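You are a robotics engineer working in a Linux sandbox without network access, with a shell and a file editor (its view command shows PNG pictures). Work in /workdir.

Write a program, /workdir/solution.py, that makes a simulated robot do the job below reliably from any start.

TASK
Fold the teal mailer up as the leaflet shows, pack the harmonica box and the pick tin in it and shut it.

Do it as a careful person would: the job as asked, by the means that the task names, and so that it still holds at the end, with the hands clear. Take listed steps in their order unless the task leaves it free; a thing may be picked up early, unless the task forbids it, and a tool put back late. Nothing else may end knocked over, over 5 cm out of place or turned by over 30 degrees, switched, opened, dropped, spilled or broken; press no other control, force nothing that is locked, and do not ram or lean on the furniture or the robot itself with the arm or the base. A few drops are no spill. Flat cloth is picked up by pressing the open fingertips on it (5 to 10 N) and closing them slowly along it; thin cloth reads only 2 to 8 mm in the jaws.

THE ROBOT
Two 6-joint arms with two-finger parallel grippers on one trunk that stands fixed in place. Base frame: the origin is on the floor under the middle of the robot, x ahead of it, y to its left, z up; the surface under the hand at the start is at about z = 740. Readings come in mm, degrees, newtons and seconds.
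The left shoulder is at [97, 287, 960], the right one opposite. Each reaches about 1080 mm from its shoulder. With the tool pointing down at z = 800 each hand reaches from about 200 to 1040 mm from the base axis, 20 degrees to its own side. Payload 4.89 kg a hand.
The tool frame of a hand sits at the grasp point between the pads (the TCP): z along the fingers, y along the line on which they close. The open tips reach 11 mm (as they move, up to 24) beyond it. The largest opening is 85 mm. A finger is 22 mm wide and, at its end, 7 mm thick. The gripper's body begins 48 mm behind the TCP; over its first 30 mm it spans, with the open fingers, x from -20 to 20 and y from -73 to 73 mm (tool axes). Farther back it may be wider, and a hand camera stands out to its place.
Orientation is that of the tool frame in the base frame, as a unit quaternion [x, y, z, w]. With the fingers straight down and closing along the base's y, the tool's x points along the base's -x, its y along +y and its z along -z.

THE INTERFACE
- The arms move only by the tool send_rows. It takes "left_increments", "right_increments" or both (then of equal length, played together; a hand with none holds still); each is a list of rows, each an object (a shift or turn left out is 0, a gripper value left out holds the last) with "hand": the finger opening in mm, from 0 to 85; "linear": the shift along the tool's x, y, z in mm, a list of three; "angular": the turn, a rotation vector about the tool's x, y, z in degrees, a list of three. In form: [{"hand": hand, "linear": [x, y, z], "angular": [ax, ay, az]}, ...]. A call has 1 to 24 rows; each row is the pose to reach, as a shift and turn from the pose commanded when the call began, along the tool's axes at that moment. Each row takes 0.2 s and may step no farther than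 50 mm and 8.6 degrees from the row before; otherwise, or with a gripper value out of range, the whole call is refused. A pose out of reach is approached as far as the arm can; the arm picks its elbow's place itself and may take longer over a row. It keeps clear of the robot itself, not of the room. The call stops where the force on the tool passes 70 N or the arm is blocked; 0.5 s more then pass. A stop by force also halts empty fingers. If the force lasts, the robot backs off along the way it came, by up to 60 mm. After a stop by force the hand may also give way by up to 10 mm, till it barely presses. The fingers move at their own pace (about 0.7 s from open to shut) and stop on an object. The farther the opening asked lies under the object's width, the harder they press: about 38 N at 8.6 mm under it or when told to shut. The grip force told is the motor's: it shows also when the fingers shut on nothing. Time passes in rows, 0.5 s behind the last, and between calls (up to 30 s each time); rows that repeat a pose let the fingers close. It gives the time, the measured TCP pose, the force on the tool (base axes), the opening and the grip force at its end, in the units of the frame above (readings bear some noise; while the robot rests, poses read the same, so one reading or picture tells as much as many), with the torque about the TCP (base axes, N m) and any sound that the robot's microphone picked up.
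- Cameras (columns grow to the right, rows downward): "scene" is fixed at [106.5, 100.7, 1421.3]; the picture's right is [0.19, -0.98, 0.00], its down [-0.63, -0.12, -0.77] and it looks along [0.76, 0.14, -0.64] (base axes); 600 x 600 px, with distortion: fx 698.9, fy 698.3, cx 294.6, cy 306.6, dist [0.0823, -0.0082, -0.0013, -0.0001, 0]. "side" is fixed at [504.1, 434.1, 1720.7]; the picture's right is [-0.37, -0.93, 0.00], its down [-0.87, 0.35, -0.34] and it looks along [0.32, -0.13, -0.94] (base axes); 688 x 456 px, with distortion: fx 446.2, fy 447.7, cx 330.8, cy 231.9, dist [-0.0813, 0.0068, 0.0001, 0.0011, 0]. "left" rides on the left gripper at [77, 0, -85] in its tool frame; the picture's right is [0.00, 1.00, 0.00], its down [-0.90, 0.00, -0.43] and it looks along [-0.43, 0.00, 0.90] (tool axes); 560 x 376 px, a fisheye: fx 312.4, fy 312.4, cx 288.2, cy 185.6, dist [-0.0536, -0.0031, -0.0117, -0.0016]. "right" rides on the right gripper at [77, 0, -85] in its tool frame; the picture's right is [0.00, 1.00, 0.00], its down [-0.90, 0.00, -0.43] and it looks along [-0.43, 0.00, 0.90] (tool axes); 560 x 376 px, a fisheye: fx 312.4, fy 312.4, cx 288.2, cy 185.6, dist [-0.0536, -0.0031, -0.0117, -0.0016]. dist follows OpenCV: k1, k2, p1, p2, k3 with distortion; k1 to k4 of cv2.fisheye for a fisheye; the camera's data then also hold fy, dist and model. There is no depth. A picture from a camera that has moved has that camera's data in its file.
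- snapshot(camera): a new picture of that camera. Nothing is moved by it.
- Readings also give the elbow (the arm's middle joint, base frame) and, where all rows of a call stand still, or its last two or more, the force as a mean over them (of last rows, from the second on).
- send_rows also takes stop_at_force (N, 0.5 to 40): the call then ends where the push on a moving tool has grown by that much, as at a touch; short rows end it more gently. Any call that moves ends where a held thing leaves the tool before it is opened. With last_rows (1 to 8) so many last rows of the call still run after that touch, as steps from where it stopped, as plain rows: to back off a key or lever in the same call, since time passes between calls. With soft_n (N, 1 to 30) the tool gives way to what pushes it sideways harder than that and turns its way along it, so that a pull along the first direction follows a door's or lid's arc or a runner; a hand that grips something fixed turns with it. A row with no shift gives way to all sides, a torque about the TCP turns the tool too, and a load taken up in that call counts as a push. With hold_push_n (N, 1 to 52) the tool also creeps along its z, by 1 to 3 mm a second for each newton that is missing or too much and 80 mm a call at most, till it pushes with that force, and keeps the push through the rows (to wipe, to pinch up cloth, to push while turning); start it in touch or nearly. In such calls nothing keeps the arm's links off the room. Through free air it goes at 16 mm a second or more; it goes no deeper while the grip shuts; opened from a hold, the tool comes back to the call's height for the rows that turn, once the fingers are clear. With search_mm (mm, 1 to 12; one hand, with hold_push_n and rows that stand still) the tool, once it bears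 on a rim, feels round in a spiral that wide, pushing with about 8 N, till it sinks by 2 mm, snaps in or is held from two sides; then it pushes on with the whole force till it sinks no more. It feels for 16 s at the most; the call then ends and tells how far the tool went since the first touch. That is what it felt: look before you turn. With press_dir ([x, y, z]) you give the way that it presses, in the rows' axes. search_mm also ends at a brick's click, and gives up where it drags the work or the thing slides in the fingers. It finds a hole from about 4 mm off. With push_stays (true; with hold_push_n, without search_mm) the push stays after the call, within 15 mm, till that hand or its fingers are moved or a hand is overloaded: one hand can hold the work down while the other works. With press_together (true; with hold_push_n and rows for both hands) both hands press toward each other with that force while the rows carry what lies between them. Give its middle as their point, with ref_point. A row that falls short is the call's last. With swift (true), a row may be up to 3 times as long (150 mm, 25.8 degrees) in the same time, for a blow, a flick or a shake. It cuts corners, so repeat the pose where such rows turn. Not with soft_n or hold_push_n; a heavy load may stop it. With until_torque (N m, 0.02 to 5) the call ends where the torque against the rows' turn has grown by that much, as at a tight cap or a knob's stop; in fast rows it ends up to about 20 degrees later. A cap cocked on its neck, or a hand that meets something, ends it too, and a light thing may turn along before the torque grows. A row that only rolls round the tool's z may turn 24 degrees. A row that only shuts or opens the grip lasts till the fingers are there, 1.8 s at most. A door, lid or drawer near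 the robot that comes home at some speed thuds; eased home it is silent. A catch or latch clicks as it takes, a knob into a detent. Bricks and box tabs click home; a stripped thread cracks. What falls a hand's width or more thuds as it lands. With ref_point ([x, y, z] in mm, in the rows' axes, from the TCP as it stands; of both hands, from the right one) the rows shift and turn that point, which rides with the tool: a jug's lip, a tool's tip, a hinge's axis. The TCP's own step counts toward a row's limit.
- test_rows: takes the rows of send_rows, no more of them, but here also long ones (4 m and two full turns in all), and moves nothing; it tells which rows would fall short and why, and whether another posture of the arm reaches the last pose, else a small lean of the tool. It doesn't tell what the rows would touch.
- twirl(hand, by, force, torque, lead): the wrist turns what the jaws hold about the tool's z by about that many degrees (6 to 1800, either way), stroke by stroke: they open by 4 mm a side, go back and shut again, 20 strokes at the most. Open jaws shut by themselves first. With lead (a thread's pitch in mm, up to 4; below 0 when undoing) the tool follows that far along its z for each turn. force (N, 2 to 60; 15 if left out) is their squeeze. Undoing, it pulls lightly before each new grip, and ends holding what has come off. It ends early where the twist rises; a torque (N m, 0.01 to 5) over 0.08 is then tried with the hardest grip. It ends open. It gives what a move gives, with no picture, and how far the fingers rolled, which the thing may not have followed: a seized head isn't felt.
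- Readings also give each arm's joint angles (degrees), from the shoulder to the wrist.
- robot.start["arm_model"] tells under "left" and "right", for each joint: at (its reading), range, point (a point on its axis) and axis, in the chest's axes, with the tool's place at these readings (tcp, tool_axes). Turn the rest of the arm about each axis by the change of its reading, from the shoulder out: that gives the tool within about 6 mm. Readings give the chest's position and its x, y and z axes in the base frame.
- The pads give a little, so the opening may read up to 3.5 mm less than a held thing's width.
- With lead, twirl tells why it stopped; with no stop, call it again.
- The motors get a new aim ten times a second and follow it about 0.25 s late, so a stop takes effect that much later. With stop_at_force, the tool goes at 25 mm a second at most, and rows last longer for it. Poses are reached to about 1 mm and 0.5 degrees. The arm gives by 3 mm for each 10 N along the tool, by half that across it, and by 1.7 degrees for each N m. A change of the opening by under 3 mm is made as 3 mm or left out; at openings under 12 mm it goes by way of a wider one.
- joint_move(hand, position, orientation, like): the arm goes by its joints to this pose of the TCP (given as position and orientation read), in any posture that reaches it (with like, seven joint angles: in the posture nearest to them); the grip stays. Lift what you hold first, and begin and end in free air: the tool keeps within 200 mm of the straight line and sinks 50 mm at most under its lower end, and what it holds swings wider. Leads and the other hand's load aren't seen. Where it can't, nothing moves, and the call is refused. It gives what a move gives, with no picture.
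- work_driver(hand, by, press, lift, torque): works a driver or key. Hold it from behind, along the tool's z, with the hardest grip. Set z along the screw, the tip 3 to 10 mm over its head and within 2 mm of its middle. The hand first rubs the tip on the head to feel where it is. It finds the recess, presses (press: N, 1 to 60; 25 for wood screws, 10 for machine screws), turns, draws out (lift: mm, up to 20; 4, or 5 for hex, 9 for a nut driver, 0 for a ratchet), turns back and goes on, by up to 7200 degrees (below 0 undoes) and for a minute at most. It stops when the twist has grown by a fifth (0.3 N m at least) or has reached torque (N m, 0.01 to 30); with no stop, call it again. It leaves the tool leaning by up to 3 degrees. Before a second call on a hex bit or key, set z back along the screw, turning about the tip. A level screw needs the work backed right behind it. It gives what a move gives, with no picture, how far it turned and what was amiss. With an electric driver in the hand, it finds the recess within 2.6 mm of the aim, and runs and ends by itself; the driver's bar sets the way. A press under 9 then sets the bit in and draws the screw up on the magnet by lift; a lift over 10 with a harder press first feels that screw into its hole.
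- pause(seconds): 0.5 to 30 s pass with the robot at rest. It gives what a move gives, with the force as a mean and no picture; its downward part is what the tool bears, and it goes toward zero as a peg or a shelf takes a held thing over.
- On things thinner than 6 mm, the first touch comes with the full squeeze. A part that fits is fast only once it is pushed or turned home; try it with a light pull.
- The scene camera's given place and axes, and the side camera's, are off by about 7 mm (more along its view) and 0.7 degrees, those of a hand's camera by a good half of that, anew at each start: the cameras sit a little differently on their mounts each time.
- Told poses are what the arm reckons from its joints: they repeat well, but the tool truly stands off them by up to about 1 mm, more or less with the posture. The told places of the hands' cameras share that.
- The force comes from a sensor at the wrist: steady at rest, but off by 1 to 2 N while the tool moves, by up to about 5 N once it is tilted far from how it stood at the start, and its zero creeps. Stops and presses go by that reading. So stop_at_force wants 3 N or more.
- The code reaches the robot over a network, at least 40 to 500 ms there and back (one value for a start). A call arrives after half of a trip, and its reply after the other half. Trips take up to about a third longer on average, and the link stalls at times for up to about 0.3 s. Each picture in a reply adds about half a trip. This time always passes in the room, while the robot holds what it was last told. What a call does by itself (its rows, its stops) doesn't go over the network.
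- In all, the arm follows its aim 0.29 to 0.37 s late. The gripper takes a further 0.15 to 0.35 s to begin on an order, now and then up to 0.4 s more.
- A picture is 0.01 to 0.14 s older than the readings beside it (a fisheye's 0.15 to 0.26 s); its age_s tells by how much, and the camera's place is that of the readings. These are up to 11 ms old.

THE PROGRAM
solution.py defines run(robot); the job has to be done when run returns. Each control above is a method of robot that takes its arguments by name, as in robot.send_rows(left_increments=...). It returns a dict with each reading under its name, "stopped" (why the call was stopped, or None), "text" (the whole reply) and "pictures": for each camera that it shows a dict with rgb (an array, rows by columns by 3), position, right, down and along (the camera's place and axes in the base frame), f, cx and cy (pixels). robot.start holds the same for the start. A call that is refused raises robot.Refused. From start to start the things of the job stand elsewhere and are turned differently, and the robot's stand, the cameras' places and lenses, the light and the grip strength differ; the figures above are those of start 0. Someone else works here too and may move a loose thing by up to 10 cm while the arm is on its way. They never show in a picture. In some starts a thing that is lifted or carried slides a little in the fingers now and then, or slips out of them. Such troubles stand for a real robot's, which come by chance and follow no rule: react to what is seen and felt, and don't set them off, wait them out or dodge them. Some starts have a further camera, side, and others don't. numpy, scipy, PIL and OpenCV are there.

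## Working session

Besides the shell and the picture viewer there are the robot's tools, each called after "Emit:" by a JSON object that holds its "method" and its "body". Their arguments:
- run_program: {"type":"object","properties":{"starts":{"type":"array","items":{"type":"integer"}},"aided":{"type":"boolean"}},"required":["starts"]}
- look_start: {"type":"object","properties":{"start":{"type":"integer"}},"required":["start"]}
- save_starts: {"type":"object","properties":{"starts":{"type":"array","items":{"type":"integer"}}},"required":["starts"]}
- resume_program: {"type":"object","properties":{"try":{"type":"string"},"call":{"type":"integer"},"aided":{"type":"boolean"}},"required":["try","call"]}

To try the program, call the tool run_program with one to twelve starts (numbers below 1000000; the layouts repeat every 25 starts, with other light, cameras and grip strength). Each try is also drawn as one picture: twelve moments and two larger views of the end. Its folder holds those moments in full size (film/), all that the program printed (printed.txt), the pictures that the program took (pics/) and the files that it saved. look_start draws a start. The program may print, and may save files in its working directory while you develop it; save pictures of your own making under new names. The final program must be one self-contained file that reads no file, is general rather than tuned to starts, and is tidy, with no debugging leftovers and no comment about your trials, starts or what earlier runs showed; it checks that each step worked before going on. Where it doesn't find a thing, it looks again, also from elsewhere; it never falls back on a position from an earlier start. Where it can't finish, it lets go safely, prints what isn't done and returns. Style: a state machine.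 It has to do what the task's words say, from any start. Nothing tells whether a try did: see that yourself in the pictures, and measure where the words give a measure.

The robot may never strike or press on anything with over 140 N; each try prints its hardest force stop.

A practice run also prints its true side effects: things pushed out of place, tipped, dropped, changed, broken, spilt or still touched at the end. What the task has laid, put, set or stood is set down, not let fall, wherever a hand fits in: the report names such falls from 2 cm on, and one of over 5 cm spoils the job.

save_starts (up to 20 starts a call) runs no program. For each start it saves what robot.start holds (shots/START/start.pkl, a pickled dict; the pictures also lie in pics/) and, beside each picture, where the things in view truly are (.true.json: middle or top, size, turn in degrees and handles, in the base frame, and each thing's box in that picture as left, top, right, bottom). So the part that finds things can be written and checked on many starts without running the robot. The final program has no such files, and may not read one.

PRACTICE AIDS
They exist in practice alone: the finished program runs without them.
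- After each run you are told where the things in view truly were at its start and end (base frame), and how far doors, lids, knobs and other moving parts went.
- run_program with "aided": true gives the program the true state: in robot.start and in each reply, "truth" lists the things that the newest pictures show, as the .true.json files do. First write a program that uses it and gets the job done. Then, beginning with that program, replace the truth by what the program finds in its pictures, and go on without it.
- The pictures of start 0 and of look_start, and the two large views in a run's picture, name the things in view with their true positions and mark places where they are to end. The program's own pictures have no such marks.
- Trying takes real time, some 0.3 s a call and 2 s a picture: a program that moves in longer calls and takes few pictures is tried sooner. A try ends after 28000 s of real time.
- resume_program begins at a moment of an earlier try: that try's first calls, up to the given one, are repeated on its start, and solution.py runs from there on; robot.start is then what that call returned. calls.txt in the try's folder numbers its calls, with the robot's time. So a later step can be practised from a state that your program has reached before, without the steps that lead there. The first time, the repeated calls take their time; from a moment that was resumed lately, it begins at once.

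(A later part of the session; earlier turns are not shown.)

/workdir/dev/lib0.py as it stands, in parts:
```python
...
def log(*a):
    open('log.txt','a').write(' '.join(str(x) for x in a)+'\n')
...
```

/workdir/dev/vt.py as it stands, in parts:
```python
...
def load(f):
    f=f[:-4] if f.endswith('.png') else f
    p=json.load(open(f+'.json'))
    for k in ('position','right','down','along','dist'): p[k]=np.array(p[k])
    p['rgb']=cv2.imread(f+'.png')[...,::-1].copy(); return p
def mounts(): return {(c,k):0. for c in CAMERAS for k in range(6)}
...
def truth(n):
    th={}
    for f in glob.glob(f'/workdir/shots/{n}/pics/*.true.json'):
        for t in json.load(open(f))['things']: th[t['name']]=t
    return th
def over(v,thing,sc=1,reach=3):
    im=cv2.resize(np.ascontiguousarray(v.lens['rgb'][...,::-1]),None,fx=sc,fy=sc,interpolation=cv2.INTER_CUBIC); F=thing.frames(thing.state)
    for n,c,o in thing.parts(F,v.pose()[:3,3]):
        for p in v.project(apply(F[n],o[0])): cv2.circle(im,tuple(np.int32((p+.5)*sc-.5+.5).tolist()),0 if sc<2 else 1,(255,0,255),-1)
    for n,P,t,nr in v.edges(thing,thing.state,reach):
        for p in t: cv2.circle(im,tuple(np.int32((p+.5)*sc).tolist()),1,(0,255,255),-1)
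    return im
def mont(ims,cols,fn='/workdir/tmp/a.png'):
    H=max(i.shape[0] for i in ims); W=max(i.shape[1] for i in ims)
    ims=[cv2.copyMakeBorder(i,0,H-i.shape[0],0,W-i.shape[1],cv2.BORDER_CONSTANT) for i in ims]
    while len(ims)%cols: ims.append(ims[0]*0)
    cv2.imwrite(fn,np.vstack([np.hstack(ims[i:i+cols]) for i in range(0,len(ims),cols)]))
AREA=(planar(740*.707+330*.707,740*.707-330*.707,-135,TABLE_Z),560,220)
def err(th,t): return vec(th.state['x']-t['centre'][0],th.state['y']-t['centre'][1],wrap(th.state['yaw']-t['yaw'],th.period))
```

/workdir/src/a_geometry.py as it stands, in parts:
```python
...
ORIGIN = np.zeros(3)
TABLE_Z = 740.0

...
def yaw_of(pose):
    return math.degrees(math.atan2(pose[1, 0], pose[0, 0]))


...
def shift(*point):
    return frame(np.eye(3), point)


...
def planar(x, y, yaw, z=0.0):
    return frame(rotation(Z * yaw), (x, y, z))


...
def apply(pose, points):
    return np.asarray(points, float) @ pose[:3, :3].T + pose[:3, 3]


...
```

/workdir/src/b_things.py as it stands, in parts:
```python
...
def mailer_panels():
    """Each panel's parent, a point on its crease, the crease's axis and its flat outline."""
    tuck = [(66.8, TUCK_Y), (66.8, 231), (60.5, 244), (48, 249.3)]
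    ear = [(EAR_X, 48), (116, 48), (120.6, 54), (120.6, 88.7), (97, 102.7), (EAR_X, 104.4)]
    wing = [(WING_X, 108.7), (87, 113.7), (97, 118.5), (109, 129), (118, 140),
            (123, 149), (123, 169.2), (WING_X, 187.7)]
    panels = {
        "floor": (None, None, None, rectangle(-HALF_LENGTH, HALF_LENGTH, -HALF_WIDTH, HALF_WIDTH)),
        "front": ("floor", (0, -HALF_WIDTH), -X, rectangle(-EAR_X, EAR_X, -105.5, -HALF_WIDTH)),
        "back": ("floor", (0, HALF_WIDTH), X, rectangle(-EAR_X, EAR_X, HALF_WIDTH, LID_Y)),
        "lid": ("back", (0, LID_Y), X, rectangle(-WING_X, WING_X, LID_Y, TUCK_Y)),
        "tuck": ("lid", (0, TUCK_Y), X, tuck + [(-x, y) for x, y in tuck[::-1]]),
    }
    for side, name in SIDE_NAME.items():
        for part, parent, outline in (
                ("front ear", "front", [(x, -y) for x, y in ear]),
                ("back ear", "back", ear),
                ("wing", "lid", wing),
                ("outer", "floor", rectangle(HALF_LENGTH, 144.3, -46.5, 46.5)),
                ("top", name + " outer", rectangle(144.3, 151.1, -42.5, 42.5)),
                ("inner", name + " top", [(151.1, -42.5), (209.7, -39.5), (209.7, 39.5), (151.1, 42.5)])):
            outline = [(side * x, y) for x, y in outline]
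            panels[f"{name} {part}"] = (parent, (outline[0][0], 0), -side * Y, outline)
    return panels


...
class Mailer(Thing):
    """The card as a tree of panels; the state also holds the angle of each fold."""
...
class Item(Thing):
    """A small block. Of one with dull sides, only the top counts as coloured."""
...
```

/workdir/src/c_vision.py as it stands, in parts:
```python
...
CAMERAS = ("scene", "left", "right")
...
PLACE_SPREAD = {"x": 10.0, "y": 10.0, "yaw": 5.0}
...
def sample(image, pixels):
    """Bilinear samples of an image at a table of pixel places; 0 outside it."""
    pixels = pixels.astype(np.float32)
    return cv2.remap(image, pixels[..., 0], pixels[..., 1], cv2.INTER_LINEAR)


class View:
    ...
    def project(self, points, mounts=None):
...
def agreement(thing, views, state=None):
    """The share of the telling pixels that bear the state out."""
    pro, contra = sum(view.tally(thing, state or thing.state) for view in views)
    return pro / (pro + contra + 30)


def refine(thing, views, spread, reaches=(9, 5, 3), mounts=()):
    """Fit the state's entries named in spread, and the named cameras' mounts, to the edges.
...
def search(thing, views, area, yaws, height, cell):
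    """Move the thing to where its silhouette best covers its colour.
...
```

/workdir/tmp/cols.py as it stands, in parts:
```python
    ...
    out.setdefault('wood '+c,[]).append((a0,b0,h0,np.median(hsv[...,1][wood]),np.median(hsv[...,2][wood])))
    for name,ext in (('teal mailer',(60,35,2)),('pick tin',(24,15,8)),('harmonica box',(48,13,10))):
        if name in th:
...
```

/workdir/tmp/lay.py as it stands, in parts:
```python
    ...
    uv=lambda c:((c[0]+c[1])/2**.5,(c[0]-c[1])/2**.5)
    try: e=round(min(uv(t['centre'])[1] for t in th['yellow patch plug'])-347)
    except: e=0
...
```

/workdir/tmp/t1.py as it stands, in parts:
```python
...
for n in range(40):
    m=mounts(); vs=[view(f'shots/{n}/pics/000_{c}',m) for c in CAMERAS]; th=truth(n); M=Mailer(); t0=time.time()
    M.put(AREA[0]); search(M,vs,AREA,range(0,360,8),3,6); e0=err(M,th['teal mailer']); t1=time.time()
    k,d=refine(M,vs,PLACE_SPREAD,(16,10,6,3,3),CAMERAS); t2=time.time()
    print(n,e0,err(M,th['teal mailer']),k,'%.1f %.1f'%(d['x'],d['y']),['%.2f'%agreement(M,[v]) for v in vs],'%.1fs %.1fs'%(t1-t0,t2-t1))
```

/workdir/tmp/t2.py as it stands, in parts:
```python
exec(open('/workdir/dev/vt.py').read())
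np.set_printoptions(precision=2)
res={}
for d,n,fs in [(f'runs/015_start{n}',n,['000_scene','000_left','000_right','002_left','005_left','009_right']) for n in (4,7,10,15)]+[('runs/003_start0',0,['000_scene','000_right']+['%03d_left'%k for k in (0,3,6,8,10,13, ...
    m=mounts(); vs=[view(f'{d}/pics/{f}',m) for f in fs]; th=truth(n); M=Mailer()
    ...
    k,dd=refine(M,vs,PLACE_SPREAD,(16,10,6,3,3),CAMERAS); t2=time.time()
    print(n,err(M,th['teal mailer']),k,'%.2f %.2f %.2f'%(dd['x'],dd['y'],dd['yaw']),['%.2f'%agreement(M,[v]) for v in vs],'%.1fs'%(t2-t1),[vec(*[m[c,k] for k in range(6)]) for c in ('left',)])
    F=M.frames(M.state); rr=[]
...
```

```bash
cd /workdir; cat >> src/c_vision.py <<'E'
def find_table_edge(views):
    """The near edge is the step in brightness that all views put on one line of the table's plane.

    Returns a frame on that edge, with y into the table, and how far it stands out from other lines.
    """
    along, across = np.arange(-1100.0, -300.0, 4), np.arange(0.0, 400.0)
    grid = np.stack(np.broadcast_arrays(along[None] + 700, across[:, None], 0), -1)
    poses = [planar(0, 0, TABLE_YAW, TABLE_Z) @ planar(-700, 0, turn) for turn in range(-4, 5)]
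    scores = np.zeros((len(poses), len(across) - 10))
    for view in views:
        light = np.log(view.rgb[..., 1])
        for pose, score in zip(poses, scores):
            pixels = view.project(apply(pose, grid))
            level, wood = sample(light, pixels), sample(view.wood.astype(np.float32), pixels)
            teal = sample(view.masks["teal"].astype(np.float32), pixels)
            usable = (wood[10:] > 0.9) & (level[:-10] > 0) & (teal[:-10] + teal[5:-5] == 0)
            step = np.clip(level[7:-3] - level[3:-7], -0.25, 0.25) * usable
            strength = np.abs(step.reshape(len(step), -1, 10).sum(2)).sum(1) / (usable.sum(1) + 20)
            score += np.log(strength + 0.02) / len(views)
    turn, row = np.unravel_index(scores.argmax(), scores.shape)
    rivals = scores[turn][np.abs(np.arange(scores.shape[1]) - row) > 25]
    return poses[turn] @ shift(700, across[row + 5], 0), scores.max() - rivals.max()


E
sed -i 's/^TABLE_Z = 740.0/TABLE_Z = 740.0\nTABLE_YAW = -135.0/' src/a_geometry.py
cat > tmp/t3.py <<'E'
exec(open('/workdir/dev/vt.py').read())
for n in range(40):
    m=mounts(); vs=[view(f'shots/{n}/pics/000_{c}',m) for c in CAMERAS]; th=truth(n); M=Mailer()
    M.put(AREA[0]); search(M,vs,AREA,range(0,360,8),3,6); refine(M,vs,PLACE_SPREAD,(16,10,6,3,3),CAMERAS)
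    if n in (4,7,10,15): vs+=[view(f'runs/015_start{n}/pics/{f}',m) for f in ('002_left','005_left','008_left','009_right')]
    t0=time.time(); E,q=find_table_edge(vs); c=th['yellow patch plug']['centre']
    e=min([(t['centre'][0]-t['centre'][1])/2**.5 for f in glob.glob(f'shots/{n}/pics/*.true.json') for t in json.load(open(f))['things'] if t['name']=='yellow patch plug'])-347
    p=apply(E,(-600,0,0)); out='%d edge %.0f yaw %.0f q %.2f %.1fs'%(n,(p[0]-p[1])/2**.5-e,yaw_of(E),q,time.time()-t0)
    for it in (Item('pick tin','yellow',(61,39,17),4,False),Item('harmonica box','red',(108,33,21),.5,True)):
        t0=time.time(); A=(E@shift(-740,150,0),540,170); it.put(A[0])
        search(it,vs[:3],A,range(0,180,15),it.height,4); search(it,vs[:3],(it.pose(),30,30),range(0,180,6),it.height,2); e0=err(it,th[it.name])
        k,d=refine(it,vs[:3],PLACE_SPREAD,(5,3,3)); out+=' | %s %s %d %s'%(e0.round(),err(it,th[it.name]),k,' '.join('%.2f'%agreement(it,[v]) for v in vs[:3]))
    print(out)
E
python3 tmp/t3.py
```

```text
0 edge -1 yaw -135 q 1.02 0.2s | [-3. -4.  1.] [-2.8 -3.3  0.4] 185 0.98 0.94 0.98 | [-2. -3. -2.] [-2.  -3.1 -0.1] 189 0.97 0.97 0.46
1 edge -0 yaw -135 q 1.27 0.2s | [-2. -3. -2.] [-2.9 -4.  -0.1] 192 0.97 0.93 0.97 | [-1. -7.  0.] [-0.5 -5.2  0.4] 194 0.97 0.96 0.00
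2 edge -3 yaw -135 q 1.13 0.2s | [ 1.  1. -5.] [ 0.7  1.1 -1. ] 181 0.91 0.91 0.98 | [ 2. -2. -3.] [ 0.5 -1.3 -0.2] 131 0.97 0.38 0.25
3 edge -4 yaw -135 q 1.06 0.2s | [0. 2. 0.] [0.9 1.7 0.1] 184 0.97 0.91 0.98 | [-0.  3.  0.] [-0.9  3.4  0.3] 76 0.95 0.00 0.00
4 edge -2 yaw -135 q 1.09 0.5s | [-2.  0. -3.] [-1.1  0.8 -0.7] 179 0.97 0.91 0.98 | [ 1. -1. -1.] [-0.5  0.1 -0.1] 74 0.96 0.00 0.00
5 edge -1 yaw -135 q 1.11 0.2s | [ 1. -1. -1.] [ 1.5 -1.  -0.6] 184 0.90 0.90 0.98 | [ 0. -2. -2.] [-0.  -2.8 -0.8] 186 0.99 0.83 0.89
6 edge -1 yaw -135 q 1.12 0.2s | [-1. -1.  4.] [-0.8 -0.6  0.8] 191 0.92 0.93 0.98 | [-1. -1. -2.] [-1.4 -0.8 -0.4] 229 0.99 0.94 0.06
7 edge -0 yaw -135 q 0.67 0.5s | [ 1. -1. -1.] [-0.3 -0.5 -0.8] 186 0.90 0.93 0.98 | [ 1. -4.  0.] [ 1.1 -3.7 -0.8] 232 0.97 0.96 0.86
8 edge -4 yaw -135 q 0.81 0.2s | [-0.  1.  1.] [-1.1  1.1  0.2] 188 0.90 0.91 0.98 | [-2.  1. -2.] [-1.2  1.4  0.1] 200 0.98 0.95 0.88
9 edge -5 yaw -135 q 1.19 0.2s | [-1.  2.  5.] [-1.1  2.4  0.9] 191 0.92 0.85 0.98 | [-2.  3.  2.] [-1.5  1.2 -0.1] 199 0.95 0.95 0.00
10 edge 1 yaw -135 q 1.13 0.4s | [-2. -5. -4.] [-2.5 -4.2 -0.7] 192 0.89 0.91 0.98 | [ 2. -9. -2.] [ 0.4 -9.8 -1.4] 182 0.96 0.92 0.84
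11 edge -4 yaw -135 q 0.81 0.2s | [1. 3. 6.] [-0.4  3.7  1.5] 158 0.90 0.84 0.98 | [-1.  0. -2.] [-0.7  1.   0.2] 120 0.97 0.82 0.38
12 edge -5 yaw -135 q 1.19 0.2s | [-5. -1. -2.] [-5.2 -1.4  0.3] 192 0.96 0.93 0.98 | [-4. -2. -2.] [-5.1 -1.8 -0.2] 137 0.96 0.47 0.00
13 edge -2 yaw -135 q 0.84 0.2s | [-1.  1.  1.] [-0.5  0.9  0.3] 192 0.97 0.94 0.98 | [1. 1. 0.] [1.2 0.9 0.6] 285 0.95 0.93 0.90
14 edge 2 yaw -135 q 1.12 0.2s | [ 4. -1.  1.] [ 3.3 -0.8  0.2] 189 0.89 0.91 0.98 | [ 3. -1.  0.] [ 3.1 -1.4  0.6] 205 0.98 0.96 0.00
15 edge -1 yaw -135 q 0.89 0.4s | [0. 0. 2.] [ 0.1 -0.2 -0. ] 185 0.89 0.93 0.98 | [ 0. -1. -3.] [ 0.3 -2.2 -1.1] 149 0.98 0.86 0.38
16 edge -4 yaw -135 q 0.75 0.2s | [2. 1. 2.] [1.9 1.5 0.4] 137 0.58 0.91 0.97 | [ 0.  2. -1.] [ 0.3  2.1 -0.3] 248 0.98 0.96 0.88
17 edge -4 yaw -135 q 0.99 0.2s | [-1.  2. -4.] [-0.2  2.  -0.3] 185 0.88 0.93 0.97 | [-3.  2.  2.] [-1.7  1.6  0.4] 141 0.98 0.00 0.68
18 edge -3 yaw -135 q 1.18 0.2s | [-0.  2. -5.] [-0.1  0.6 -1.6] 169 0.92 0.93 0.96 | [-1. -0.  2.] [-0.2 -0.4 -0.4] 109 0.97 0.00 0.01
19 edge -1 yaw -135 q 0.98 0.2s | [-2. -3.  0.] [-1.8 -2.4  0.2] 192 0.84 0.92 0.98 | [-2. -4. -2.] [-0.9 -3.8  0.1] 250 0.98 0.93 0.88
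20 edge -2 yaw -135 q 1.30 0.2s | [-0.  0.  0.] [-0.8 -0.7 -0.1] 173 0.93 0.89 0.98 | [-1. -0.  1.] [-0.3 -0.6  0. ] 179 0.97 0.94 0.00
21 edge 1 yaw -135 q 1.35 0.2s | [ 2. -2.  2.] [ 1.6 -1.6  0.5] 192 0.96 0.88 0.97 | [ 3. -1.  2.] [ 2.7 -1.2 -0. ] 258 0.94 0.93 0.67
22 edge -2 yaw -135 q 0.89 0.2s | [-2. -2.  0.] [-1.3 -1.9 -0.4] 183 0.97 0.92 0.97 | [-0. -2.  2.] [ 0.7 -1.7 -0.5] 260 0.97 0.97 0.85
23 edge -1 yaw -135 q 1.19 0.2s | [ 1. -1.  1.] [ 0.6 -1.7  0.2] 192 0.97 0.92 0.98 | [-0. -4.  1.] [ 0.3 -3.1 -0.5] 128 0.97 0.73 0.00
24 edge -2 yaw -135 q 1.02 0.2s | [-3. -4. -4.] [-2.7 -3.4 -1.6] 181 0.84 0.94 0.95 | [-4. -3.  0.] [-4.1 -3.  -0.1] 219 0.99 0.93 0.06
25 edge 2 yaw -135 q 0.75 0.2s | [ 2. -3.  1.] [ 1.9 -3.7  0.3] 191 0.85 0.93 0.98 | [ 1. -2. -2.] [ 1.2 -2.2  0.3] 282 0.97 0.96 0.91
26 edge -5 yaw -135 q 0.90 0.2s | [-3.  1. -2.] [-3.7  0.6  0.2] 192 0.96 0.89 0.98 | [-3.  1.  0.] [-2.8  1.6 -0.2] 160 0.97 0.82 0.27
27 edge -3 yaw -135 q 1.26 0.2s | [ 1.  1. -5.] [ 1.4  1.8 -1.3] 189 0.91 0.92 0.98 | [ 3. -2. -3.] [ 2.7 -2.3 -0.8] 145 0.96 0.85 0.00
28 edge -2 yaw -135 q 1.21 0.2s | [-1. -0.  0.] [-0.5 -1.1  0.1] 192 0.89 0.93 0.98 | [-1. -3.  0.] [-1.2 -2.6  0.6] 150 0.97 0.90 0.00
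29 edge -4 yaw -135 q 1.27 0.2s | [-0.  1.  3.] [-1.6  1.3  0.2] 175 0.92 0.87 0.98 | [-1.  1. -1.] [-1.6 -0.8  0.1] 145 0.97 0.93 0.00
30 edge -2 yaw -135 q 1.21 0.4s | [-2. -1. -1.] [-0.8 -0.7 -0.4] 180 0.91 0.92 0.98 | [ 1. -4. -2.] [-0.8 -4.1 -1.1] 143 0.98 0.79 0.84
31 edge -2 yaw -135 q 1.29 0.4s | [-2. -2.  4.] [-2.5 -1.9  0.7] 186 0.96 0.92 0.97 | [ 1. -3. -2.] [ 0.2 -2.9 -0.2] 190 0.96 0.91 0.55
32 edge -3 yaw -135 q 0.76 0.2s | [-4. -1. -1.] [-3.9 -0.6 -0.6] 191 0.91 0.91 0.98 | [-1. -1.  0.] [-2.1 -2.3 -1. ] 215 0.98 0.96 0.72
33 edge -1 yaw -135 q 1.23 0.4s | [2. 1. 1.] [0.6 0.1 0. ] 182 0.96 0.92 0.98 | [ 1. -1. -2.] [ 1.3 -0.5 -0.5] 263 0.96 0.96 0.84
34 edge -1 yaw -135 q 1.10 0.3s | [ 2. -1. -1.] [ 1.7 -0.7 -0.4] 174 0.97 0.93 0.98 | [ 2. -2. -4.] [ 2.7 -1.9 -0.6] 202 0.97 0.97 0.00
35 edge 1 yaw -135 q 1.01 0.4s | [ 6.  0. -4.] [ 5.3  0.8 -0.6] 173 0.87 0.91 0.97 | [ 4. -3. -2.] [ 5.1 -2.1 -0.6] 141 0.98 0.70 0.66
36 edge -7 yaw -135 q 1.20 0.4s | [-4.  2.  6.] [-4.6  2.4  1.3] 177 0.90 0.89 0.98 | [-6.  0. -2.] [-6.6  1.5  0.3] 120 0.98 0.68 0.00
37 edge -5 yaw -135 q 0.91 0.3s | [-3. -2.  4.] [-4.3 -1.7  0.9] 190 0.90 0.92 0.98 | [-6. -1. -2.] [-5.  -1.3  0. ] 148 0.97 0.95 0.21
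38 edge -4 yaw -135 q 1.27 0.4s | [2. 3. 7.] [0.7 1.4 1.1] 189 0.90 0.89 0.98 | [1. 3. 0.] [-0.1  1.1  0.2] 256 0.98 0.94 0.88
39 edge -1 yaw -135 q 1.07 0.4s | [2. 1. 1.] [ 1.5 -0.5  0.7] 187 0.89 0.90 0.98 | [ 1. -2.  0.] [-0.3 -1.3 -0.2] 116 0.98 0.70 0.00
```

```bash
cd /workdir; ls runs/021_start2 runs/023_start2; grep -v '^HEARD' runs/021_start2/log.txt | cut -c1-200 | sed -n '1p;11,16p;19,24p'; tail -3 runs/023_start2/log.txt; cat > tmp/t4.py <<'E'
exec(open('/workdir/dev/vt.py').read())
n=2; m=mounts(); vs=[view(f'shots/{n}/pics/000_{c}',m) for c in CAMERAS]; th=truth(n); M=Mailer(); t=th['teal mailer']
M.state.update(x=t['centre'][0],y=t['centre'][1],yaw=t['yaw']); refine(M,vs,{'yaw':.3},(16,10,6,3,3),CAMERAS); E,_=find_table_edge(vs)
FOLD={'front':90,'back':90}
for s in ('left','right'): FOLD.update({s+' front ear':90,s+' back ear':90,s+' outer':90,s+' top':85,s+' inner':95})
ims=[]
def go(fs,upd,free,srch=True):
    vs=[view(f,m) for f in fs]; M.state.update(FOLD); M.state.update(upd); t0=time.time()
    if srch:
        M.put(E@planar(-600,120,45))
        for k in (0,1): search(M,vs,(M.pose(),120/(1+3*k),120/(1+3*k)),M.state['yaw']+np.arange(-30,31,6)/(1+k),40,4)
    s0=vec(*[M.state[k] for k in ('x','y','yaw')]); t1=time.time()
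    k,d=refine(M,vs,{**PLACE_SPREAD,**{f:12 for f in free}})
    print(fs[0][-22:],s0,{a:'%.1f+-%.1f'%(M.state[a],d[a]) for a in d},k,['%.2f'%agreement(M,[v]) for v in vs],'%.1fs %.1fs'%(t1-t0,time.time()-t1))
    for v in vs:
        if v.camera=='scene':
            c=v.project(apply(M.pose(),(0,0,50))); im=over(v,M,3); ims.append(cv2.getRectSubPix(im,(560,376),tuple((c*3).tolist())))
        else: ims.append(over(v,M))
go(['runs/016_start2/pics/096_scene','runs/016_start2/pics/097_right'],{},['lid','tuck','left wing','right wing'])
go(['runs/016_start2/pics/109_scene'],{'tuck':56},['lid','tuck','left wing','right wing'])
W={'lid':-24,'tuck':60,'left wing':100,'right wing':100}
go(['runs/021_start2/pics/145_scene'],W,W)
go(['runs/021_start2/pics/154_scene'],W,W)
go(['runs/023_start2/pics/181_left'],{**W,'lid':90,'tuck':90},['lid'])
mont(ims,3)
E
python3 tmp/t4.py
```

```text
runs/021_start2:
calls.txt
film
film.png
log.txt
pics
printed.txt
solution.py

runs/023_start2:
calls.txt
film
film.png
log.txt
pics
printed.txt
solution.py
tuck held t=145 box[-0.  0.  5.] y0.0 t2 FL[ 0.4 -3.   0.6] FR[-1.7  0.5 -0.7] w3.6/3.1 llw=1 l=2 tf=55
wing rolling t=168 box[-0.1 -1.   4. ] y0.0 t2 FL[ 0.9 -2.4  0.1] FR[ 0.1  4.3 -0.3] w7.2/43.9 llw=172 l=-25 rlw=38 tf=60
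wing rolling t=169 box[-0.  0.  5.] y0.0 t2 FL[ 1.  -0.7 -0.2] FR[ 0.8  3.5 -0.3] w7.2/43.7 llw=172 l=-25 rlw=75 tf=60
wing rolling t=170 box[1.3 1.8 4. ] y2.0 t1 FL[-0.2 -0.5 -0.3] FR[0.4 1.4 0.6] w7.2/43.9 llw=172 l=-25 rlw=136 tf=60
wing 0 t=172 box[ 1.  -0.1  5. ] y1.0 t2 FL[-0.3 -1.4 -0.2] FR[1.1 3.  0.6] w7.2/6.5 llw=172 l=-25 rlw=172 tf=60
wings free t=177 box[-2.8  1.4  1. ] y0.0 t0 FL[ 1.7 -0.7  0.1] FR[-0.9  2.1  0. ] w43.9/43.9 llw=103 l=-24 rlw=95 tf=60
dragged2 t=186 box[0. 0. 1.] y0.0 t0 FL[-0.3 -1.8 -1.2] FR[-0.5  1.7  0.1] w0.0/43.9 l=-24 rlw=95 tf=60
placed t=200 box[0. 0. 1.] y0.0 t0 FL[-0.1 -1.8 -0.1] FR[-0.5 -0.3 -0.2] w0.0/66.0 llw=103 l=-24 rlw=95 tf=60
over t=212 box[  83.2 -191.4   40. ] y2.0 t60 FL[-0.  -0.1 -0.8] FR[-0.6 -0.3  0.3] w33.1/66.0 llw=103 l=-26 rlw=94 tf=60
set t=212 box[  84.2 -191.6   41. ] y2.0 t63 FL[-0.   0.7 -0.5] FR[-0.9 -0.4  0.4] w33.1/66.0 llw=103 l=-26 rlw=94 tf=60
placed t=216 box[  85.6 -188.7   44. ] y3.0 t72 FL[-0.4 -1.3 -0.9] FR[-0.6 -0.6  0.1] w38.4/66.0 llw=103 l=-24 rlw=94 tf=59
above t=219 box[ 0.4 -3.1 45. ] y0.0 t69 FL[ 0.6  0.6 -1.2] FR[-0.3  1.4  5.6] w79.9/61.9 llw=103 l=-21 rlw=94
held t=221 box[-8.   0.5 46. ] y1.0 t78 FL[-0.2  0.4 -0.8] FR[-0.2  0.6  0.6] w79.7/56.4 l=-21 rlw=94
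lid 95 t=240 box[-0.1 -1.   1. ] y0.0 t0 FL[-0.2 -0.4  5.2] FR[ 0.1 -1.1 15.5] w52.8/58.1 llw=103 l=92 rlw=95 tf=88
off t=241 box[-0.1 -1.   1. ] y0.0 t0 FL[ 0.1  0.2 -1. ] FR[ 0.5 -0.1 14.4] w52.1/58.1 llw=103 l=92 rlw=95 tf=88
end t=247 box[-0.1 -1.   1. ] y0.0 t0 FL[ 0.7 -0.5 -1.4] FR[-0.7  0.8 -0.1] w52.1/55.9 llw=103 l=92 rlw=95 tf=88
_start2/pics/096_scene [626.8 197.2 -84. ] {'x': '622.7+-0.8', 'y': '191.5+-0.7', 'yaw': '-82.0+-0.6', 'lid': '1.6+-1.4', 'tuck': '-8.8+-3.7', 'left wing': '0.0+-12.0', 'right wing': '0.7+-2.5'} 158 ['0.99', '0.96'] 0.1s 0.1sTraceback (most recent call last):
  File "/workdir/tmp/t4.py", line 20, in <module>
    go(['runs/016_start2/pics/109_scene'],{'tuck':56},['lid','tuck','left wing','right wing'])
    ~~^^^^^^^^^^^^^^^^^^^^^^^^^^^^^^^^^^^^^^^^^^^^^^^^^^^^^^^^^^^^^^^^^^^^^^^^^^^^^^^^^^^^^^^^
  File "/workdir/tmp/t4.py", line 8, in go
    vs=[view(f,m) for f in fs]; M.state.update(FOLD); M.state.update(upd); t0=time.time()
        ~~~~^^^^^
  File "<string>", line 10, in view
  File "<string>", line 6, in load
FileNotFoundError: [Errno 2] No such file or directory: 'runs/016_start2/pics/109_scene.json'
```

View /workdir/tmp/a.png

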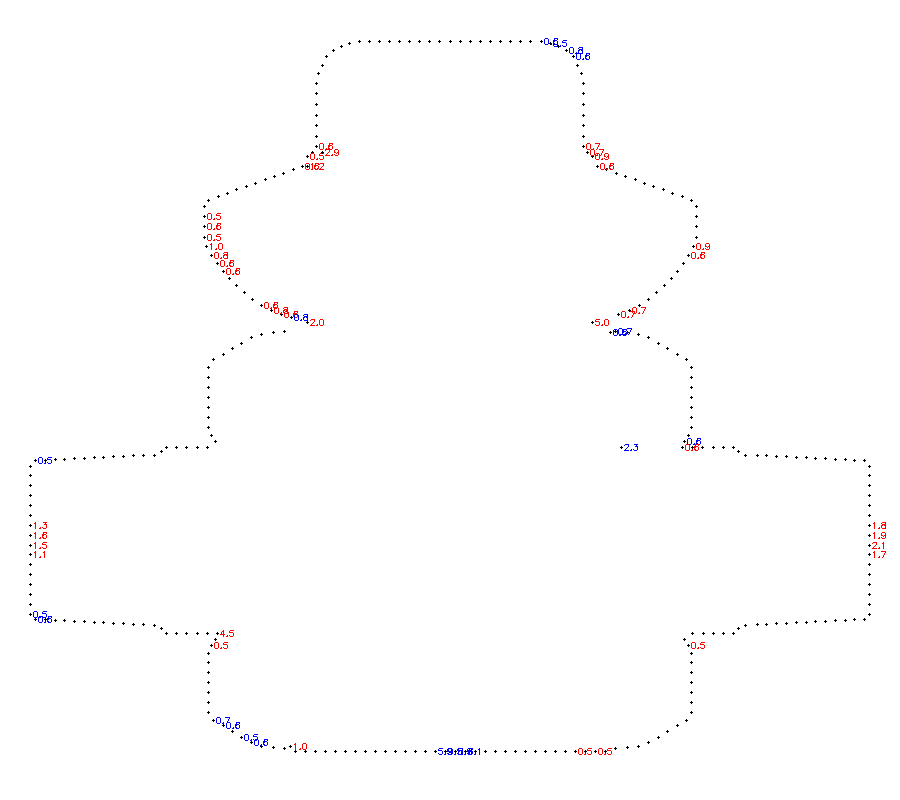

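```bash
cd /workdir; sed -i 's#016_start2/pics/109_scene#016_start2/pics/106_scene#' tmp/t4.py; ls runs/016_start2/pics runs/021_start2/pics | grep png | tr '\n' ' '; python3 tmp/t4.py
```

```text
077_right.png 083_right.png 096_scene.png 097_right.png 106_scene.png 109_scene.png 133_scene.png 145_scene.png 154_scene.png 165_scene.png 167_scene.png 173_left.png _start2/pics/096_scene [626.8 197.2 -84. ] {'x': '622.7+-0.8', 'y': '191.5+-0.7', 'yaw': '-82.0+-0.6', 'lid': '1.6+-1.4', 'tuck': '-8.8+-3.7', 'left wing': '0.0+-12.0', 'right wing': '0.7+-2.5'} 158 ['0.99', '0.96'] 0.2s 0.1s
_start2/pics/106_scene [619.7 184.9 -84. ] {'x': '620.9+-0.5', 'y': '187.7+-0.8', 'yaw': '-82.9+-0.6', 'lid': '4.3+-1.0', 'tuck': '63.0+-3.9', 'left wing': '0.0+-12.0', 'right wing': '0.5+-2.6'} 172 ['0.98'] 0.1s 0.1s
_start2/pics/145_scene [622.8 192.8 -84. ] {'x': '622.6+-1.4', 'y': '192.4+-1.7', 'yaw': '-82.2+-1.5', 'lid': '-25.3+-1.1', 'tuck': '58.9+-5.6', 'left wing': '100.0+-12.0', 'right wing': '99.6+-11.9'} 92 ['0.83'] 0.1s 0.1s
_start2/pics/154_scene [510.6 108.9 -45. ] {'x': '491.1+-3.3', 'y': '91.7+-3.0', 'yaw': '-47.5+-1.6', 'lid': '-35.4+-2.8', 'tuck': '57.4+-11.6', 'left wing': '97.4+-3.8', 'right wing': '100.0+-12.0'} 41 ['0.72'] 0.1s 0.1s
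3_start2/pics/181_left [618.8 192.8 -81. ] {'x': '621.4+-0.3', 'y': '192.8+-0.3', 'yaw': '-81.5+-0.3', 'lid': '97.0+-11.0'} 104 ['0.98'] 0.1s 0.0s
```

View /workdir/tmp/a.png

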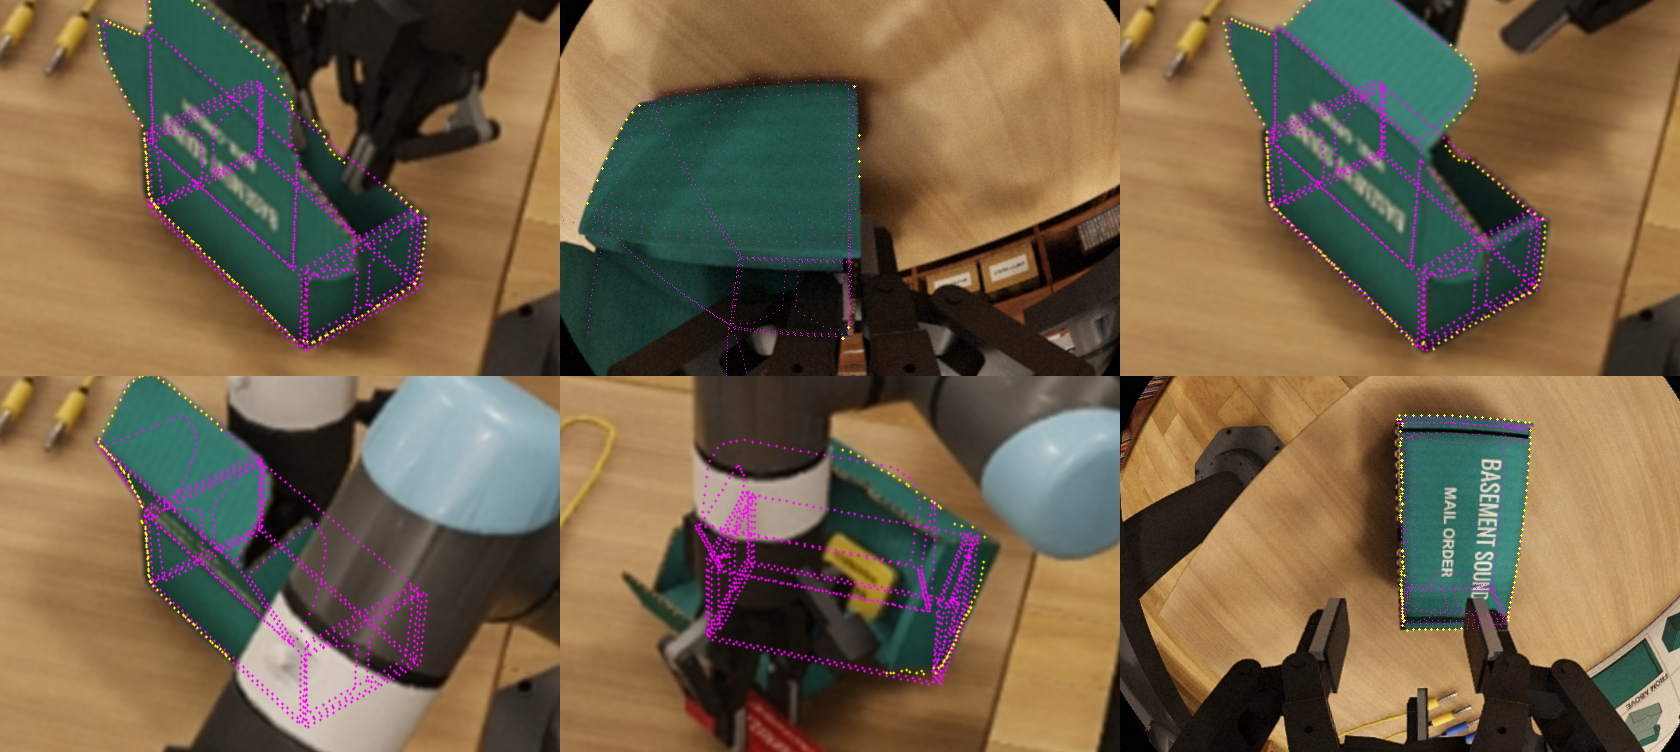

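```bash
cd /workdir
grep -h -E "slip|harm" runs/015_start{4,7}/printed.txt | cut -c1-140; grep -c . runs/021_start2/log.txt; sed -n '2,10p' runs/021_start2/log.txt | cut -c1-150; cut -c1-150 runs/023_start2/log.txt | head -12
```

```text
open 2.5 F0 [-0.8  0.2  4.2] F [ 1.5 -1.4  4.5] slip [ 23.5 -25.5] [ 22.5 -25.5] yaw -1
open 6 F0 [-3.2 -0.4 10.9] F [-4.   3.5  9.8] slip [-10.5  19.5] [-10.5  19.5] yaw 1
open 12 F0 [-6.6 -0.3 21.7] F [ 5.7 -4.9 18.3] slip [ 7.5 -9.5] [ 5.5 -8.5] yaw -3
open6 slow F0 [-3.1  0.4 11. ] F [-4.7  2.5 10.5] slip [-2.5 11.5] [-2.5 11.5] yaw 1
turn 3 F0 [-1.2 -0.5  4.8] F [-0.6  0.1  5. ] slip [0. 0.] [0. 0.] yaw -29
turn 10 F0 [-5.9  0.  17.8] F [-0.3 -0.6 13. ] slip [-1.  1.] [-2.  1.] yaw 29
closed 3 F0 [ 0.2 -1.7  6. ] F [ 1.8 -2.   5.9] slip [ 18.5 -17.5] [ 17.5 -16.5] yaw -1
closed 8 F0 [-4.5  0.  14.9] F [-6.1  4.4 14.3] slip [-9.5 12.5] [-9.5 12.5] yaw 2
lean F0 [-0.7  1.2  7.7] F [ 2.2 -1.6  7.7] slip [ 19.5 -18.5] [ 19.5 -18.5] yaw -1
leanx F0 [-1.9 -0.1  5.1] F [-2.2  2.3  5. ] slip [-17.5  20.5] [-17.5  20.5] yaw 1
harm [-0.4, 1.2, 3.9] [2.6, 1.5, 4.5] [8.7 0.8 0. ] 0
open 2.5 F0 [-1.   0.   4.1] F [ 1.5 -1.8  4.3] slip [ 22.5 -21.5] [ 22.5 -21.5] yaw 1
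open 6 F0 [-3.9  0.4 11.9] F [-3.9  3.1 10.9] slip [-10.5  16.5] [-10.5  16.5] yaw -1
open 12 F0 [-7.4  0.6 21.6] F [ 5.2 -5.4 18.6] slip [ 7.5 -6.5] [ 5.5 -5.5] yaw 0
open6 slow F0 [-3.4  0.  11.6] F [-3.6  3.2 10.2] slip [-6.5 12.5] [-6.5 12.5] yaw 0
turn 3 F0 [-2.7  0.2  6.2] F [-0.2  0.   5.3] slip [-1. -1.] [-1. -1.] yaw -30
turn 10 F0 [-6.1  0.5 18.6] F [-0.3 -1.6 14.2] slip [-2.  2.] [-3.  3.] yaw 29
closed 3 F0 [-2.1  1.   5.6] F [ 1.4 -2.2  6.6] slip [ 18.5 -17.5] [ 18.5 -17.5] yaw 1
closed 8 F0 [-4.7  0.2 16.1] F [-4.8  4.8 16. ] slip [-5.5  9.5] [-5.5  9.5] yaw -1
lean F0 [-1.4  0.4  8.2] F [ 0.1 -2.2  7.5] slip [ 13.5 -10.5] [ 13.5 -10.5] yaw 2
leanx F0 [-1.2  0.6  4.8] F [0.2 0.7 4.4] slip [-13.5  17.5] [-13.5  17.5] yaw -3
harm [0.5, -0.2, 5.3] [2.5, -1.1, 6.8] [5.6 0.9 0. ] 0
34
tuck 116 t=147 box[-1.1 -0.9  5. ] y0.0 t2 FL[ 3.1 -0.5  7.1] FR[-3.2  0.4  0.1] w3.6/2.9 llw=1 l=-55 tf=116
tuck free t=151 box[-0.  0.  5.] y0.0 t2 FL[-0.8 -1.4  0.4] FR[-0.7  0.9 -0.8] w40.1/2.9 l=-23 tf=60
behind wing t=156 box[-1.1 -0.9  5. ] y0.0 t2 FL[-0.  -0.9  0. ] FR[-0.6  0.9  0.2] w43.9/2.9 llw=1 l=-23
wing rolling t=157 box[-1.1 -0.9  7. ] y1.0 t2 FL[-0.1  0.1 -1.4] FR[0.7 0.3 0.8] w43.7/3.1 llw=31 l=-14
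wing rolling t=158 box[-1.   0.1  7. ] y0.0 t2 FL[-0.6  0.4 -1.6] FR[1.2 0.1 0.2] w43.7/2.9 llw=81 l=-16
wing rolling t=160 box[-0.  0.  5.] y0.0 t2 FL[ 0.  -1.4  0.3] FR[ 0.3  1.8 -0.7] w43.9/3.1 llw=148 l=-22 tf=60
wing 0 t=161 box[-1.1 -0.9  5. ] y0.0 t2 FL[-0.5 -1.  -0.2] FR[ 1.1  1.4 -0.3] w7.2/2.9 llw=172 l=-24 tf=60
R over t=165 box[0.1 1.  4. ] y1.0 t1 FL[ 0.9 -0.6  0. ] FR[-0.9  2.3  0.2] w7.2/43.9 llw=172 l=-25 tf=60
behind wing t=166 box[-0.  0.  4.] y1.0 t1 FL[ 1.2 -1.1  0.2] FR[-0.   2.5  0.5] w7.2/43.9 llw=172 l=-25 tf=60
lid 42 t=227 box[0. 0. 1.] y0.0 t0 FL[-0.3  2.4  1.1] FR[ 0.4 -0.4 15.2] w80.4/58.1 llw=103 l=37 rlw=95 tf=60
54 t=228 box[-0.3 -2.   1. ] y0.0 t0 FL[-0.1  2.   0.6] FR[ 0.2 -1.1 15.2] w54.7/58.1 llw=103 l=37 rlw=95 tf=60
v75 50 t=230 box[-0.3 -2.   1. ] y0.0 t0 FL[0.2 0.8 1. ] FR[ 0.3 -0.7 15.4] w49.9/58.1 llw=103 l=38 rlw=95 tf=76
v97 43 t=231 box[-0.3 -2.   1. ] y0.0 t0 FL[-0.6 -0.4  2.2] FR[ 0.3 -0.9 15.3] w43.2/58.1 llw=103 l=38 rlw=95 tf=96
v117 35 t=232 box[-0.3 -2.   1. ] y0.0 t0 FL[-0.  -2.9  3.8] FR[ 0.1 -1.1 14.9] w34.3/58.1 llw=103 l=38 rlw=95 tf=115
lid 50 t=234 box[-0.1 -1.   1. ] y0.0 t0 FL[ 0.5 -2.7  2.9] FR[ 0.1 -0.7 15. ] w34.8/58.1 llw=103 l=47 rlw=95 tf=115
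lid 55 t=234 box[-0.1 -1.   1. ] y0.0 t0 FL[-2.5 -3.7  3.7] FR[ 0.2 -1.  15.3] w35.3/58.1 llw=103 l=52 rlw=95 tf=115
lid 60 t=235 box[-0.1 -1.   1. ] y0.0 t0 FL[ 0.5 -5.   4.1] FR[-0.  -0.9 15. ] w35.3/58.1 llw=103 l=57 rlw=95 tf=115
lid 64 t=236 box[-0.1 -1.   1. ] y0.0 t0 FL[ 0.  -4.   2.5] FR[ 0.3 -0.9 15.2] w35.3/58.1 llw=103 l=61 rlw=95 tf=115
loose t=238 box[-0.1 -1.   1. ] y0.0 t0 FL[-0.9  0.4  1.6] FR[ 0.2 -0.8 15.1] w52.3/58.1 llw=103 l=60 rlw=95 tf=108
lid 95 t=240 box[-0.1 -1.   1. ] y0.0 t0 FL[-0.2 -0.4  5.2] FR[ 0.1 -1.1 15.5] w52.8/58.1 llw=103 l=92 rlw=95 tf=88
off t=241 box[-0.1 -1.   1. ] y0.0 t0 FL[ 0.1  0.2 -1. ] FR[ 0.5 -0.1 14.4] w52.1/58.1 llw=103 l=92 rlw=95 tf=88
```

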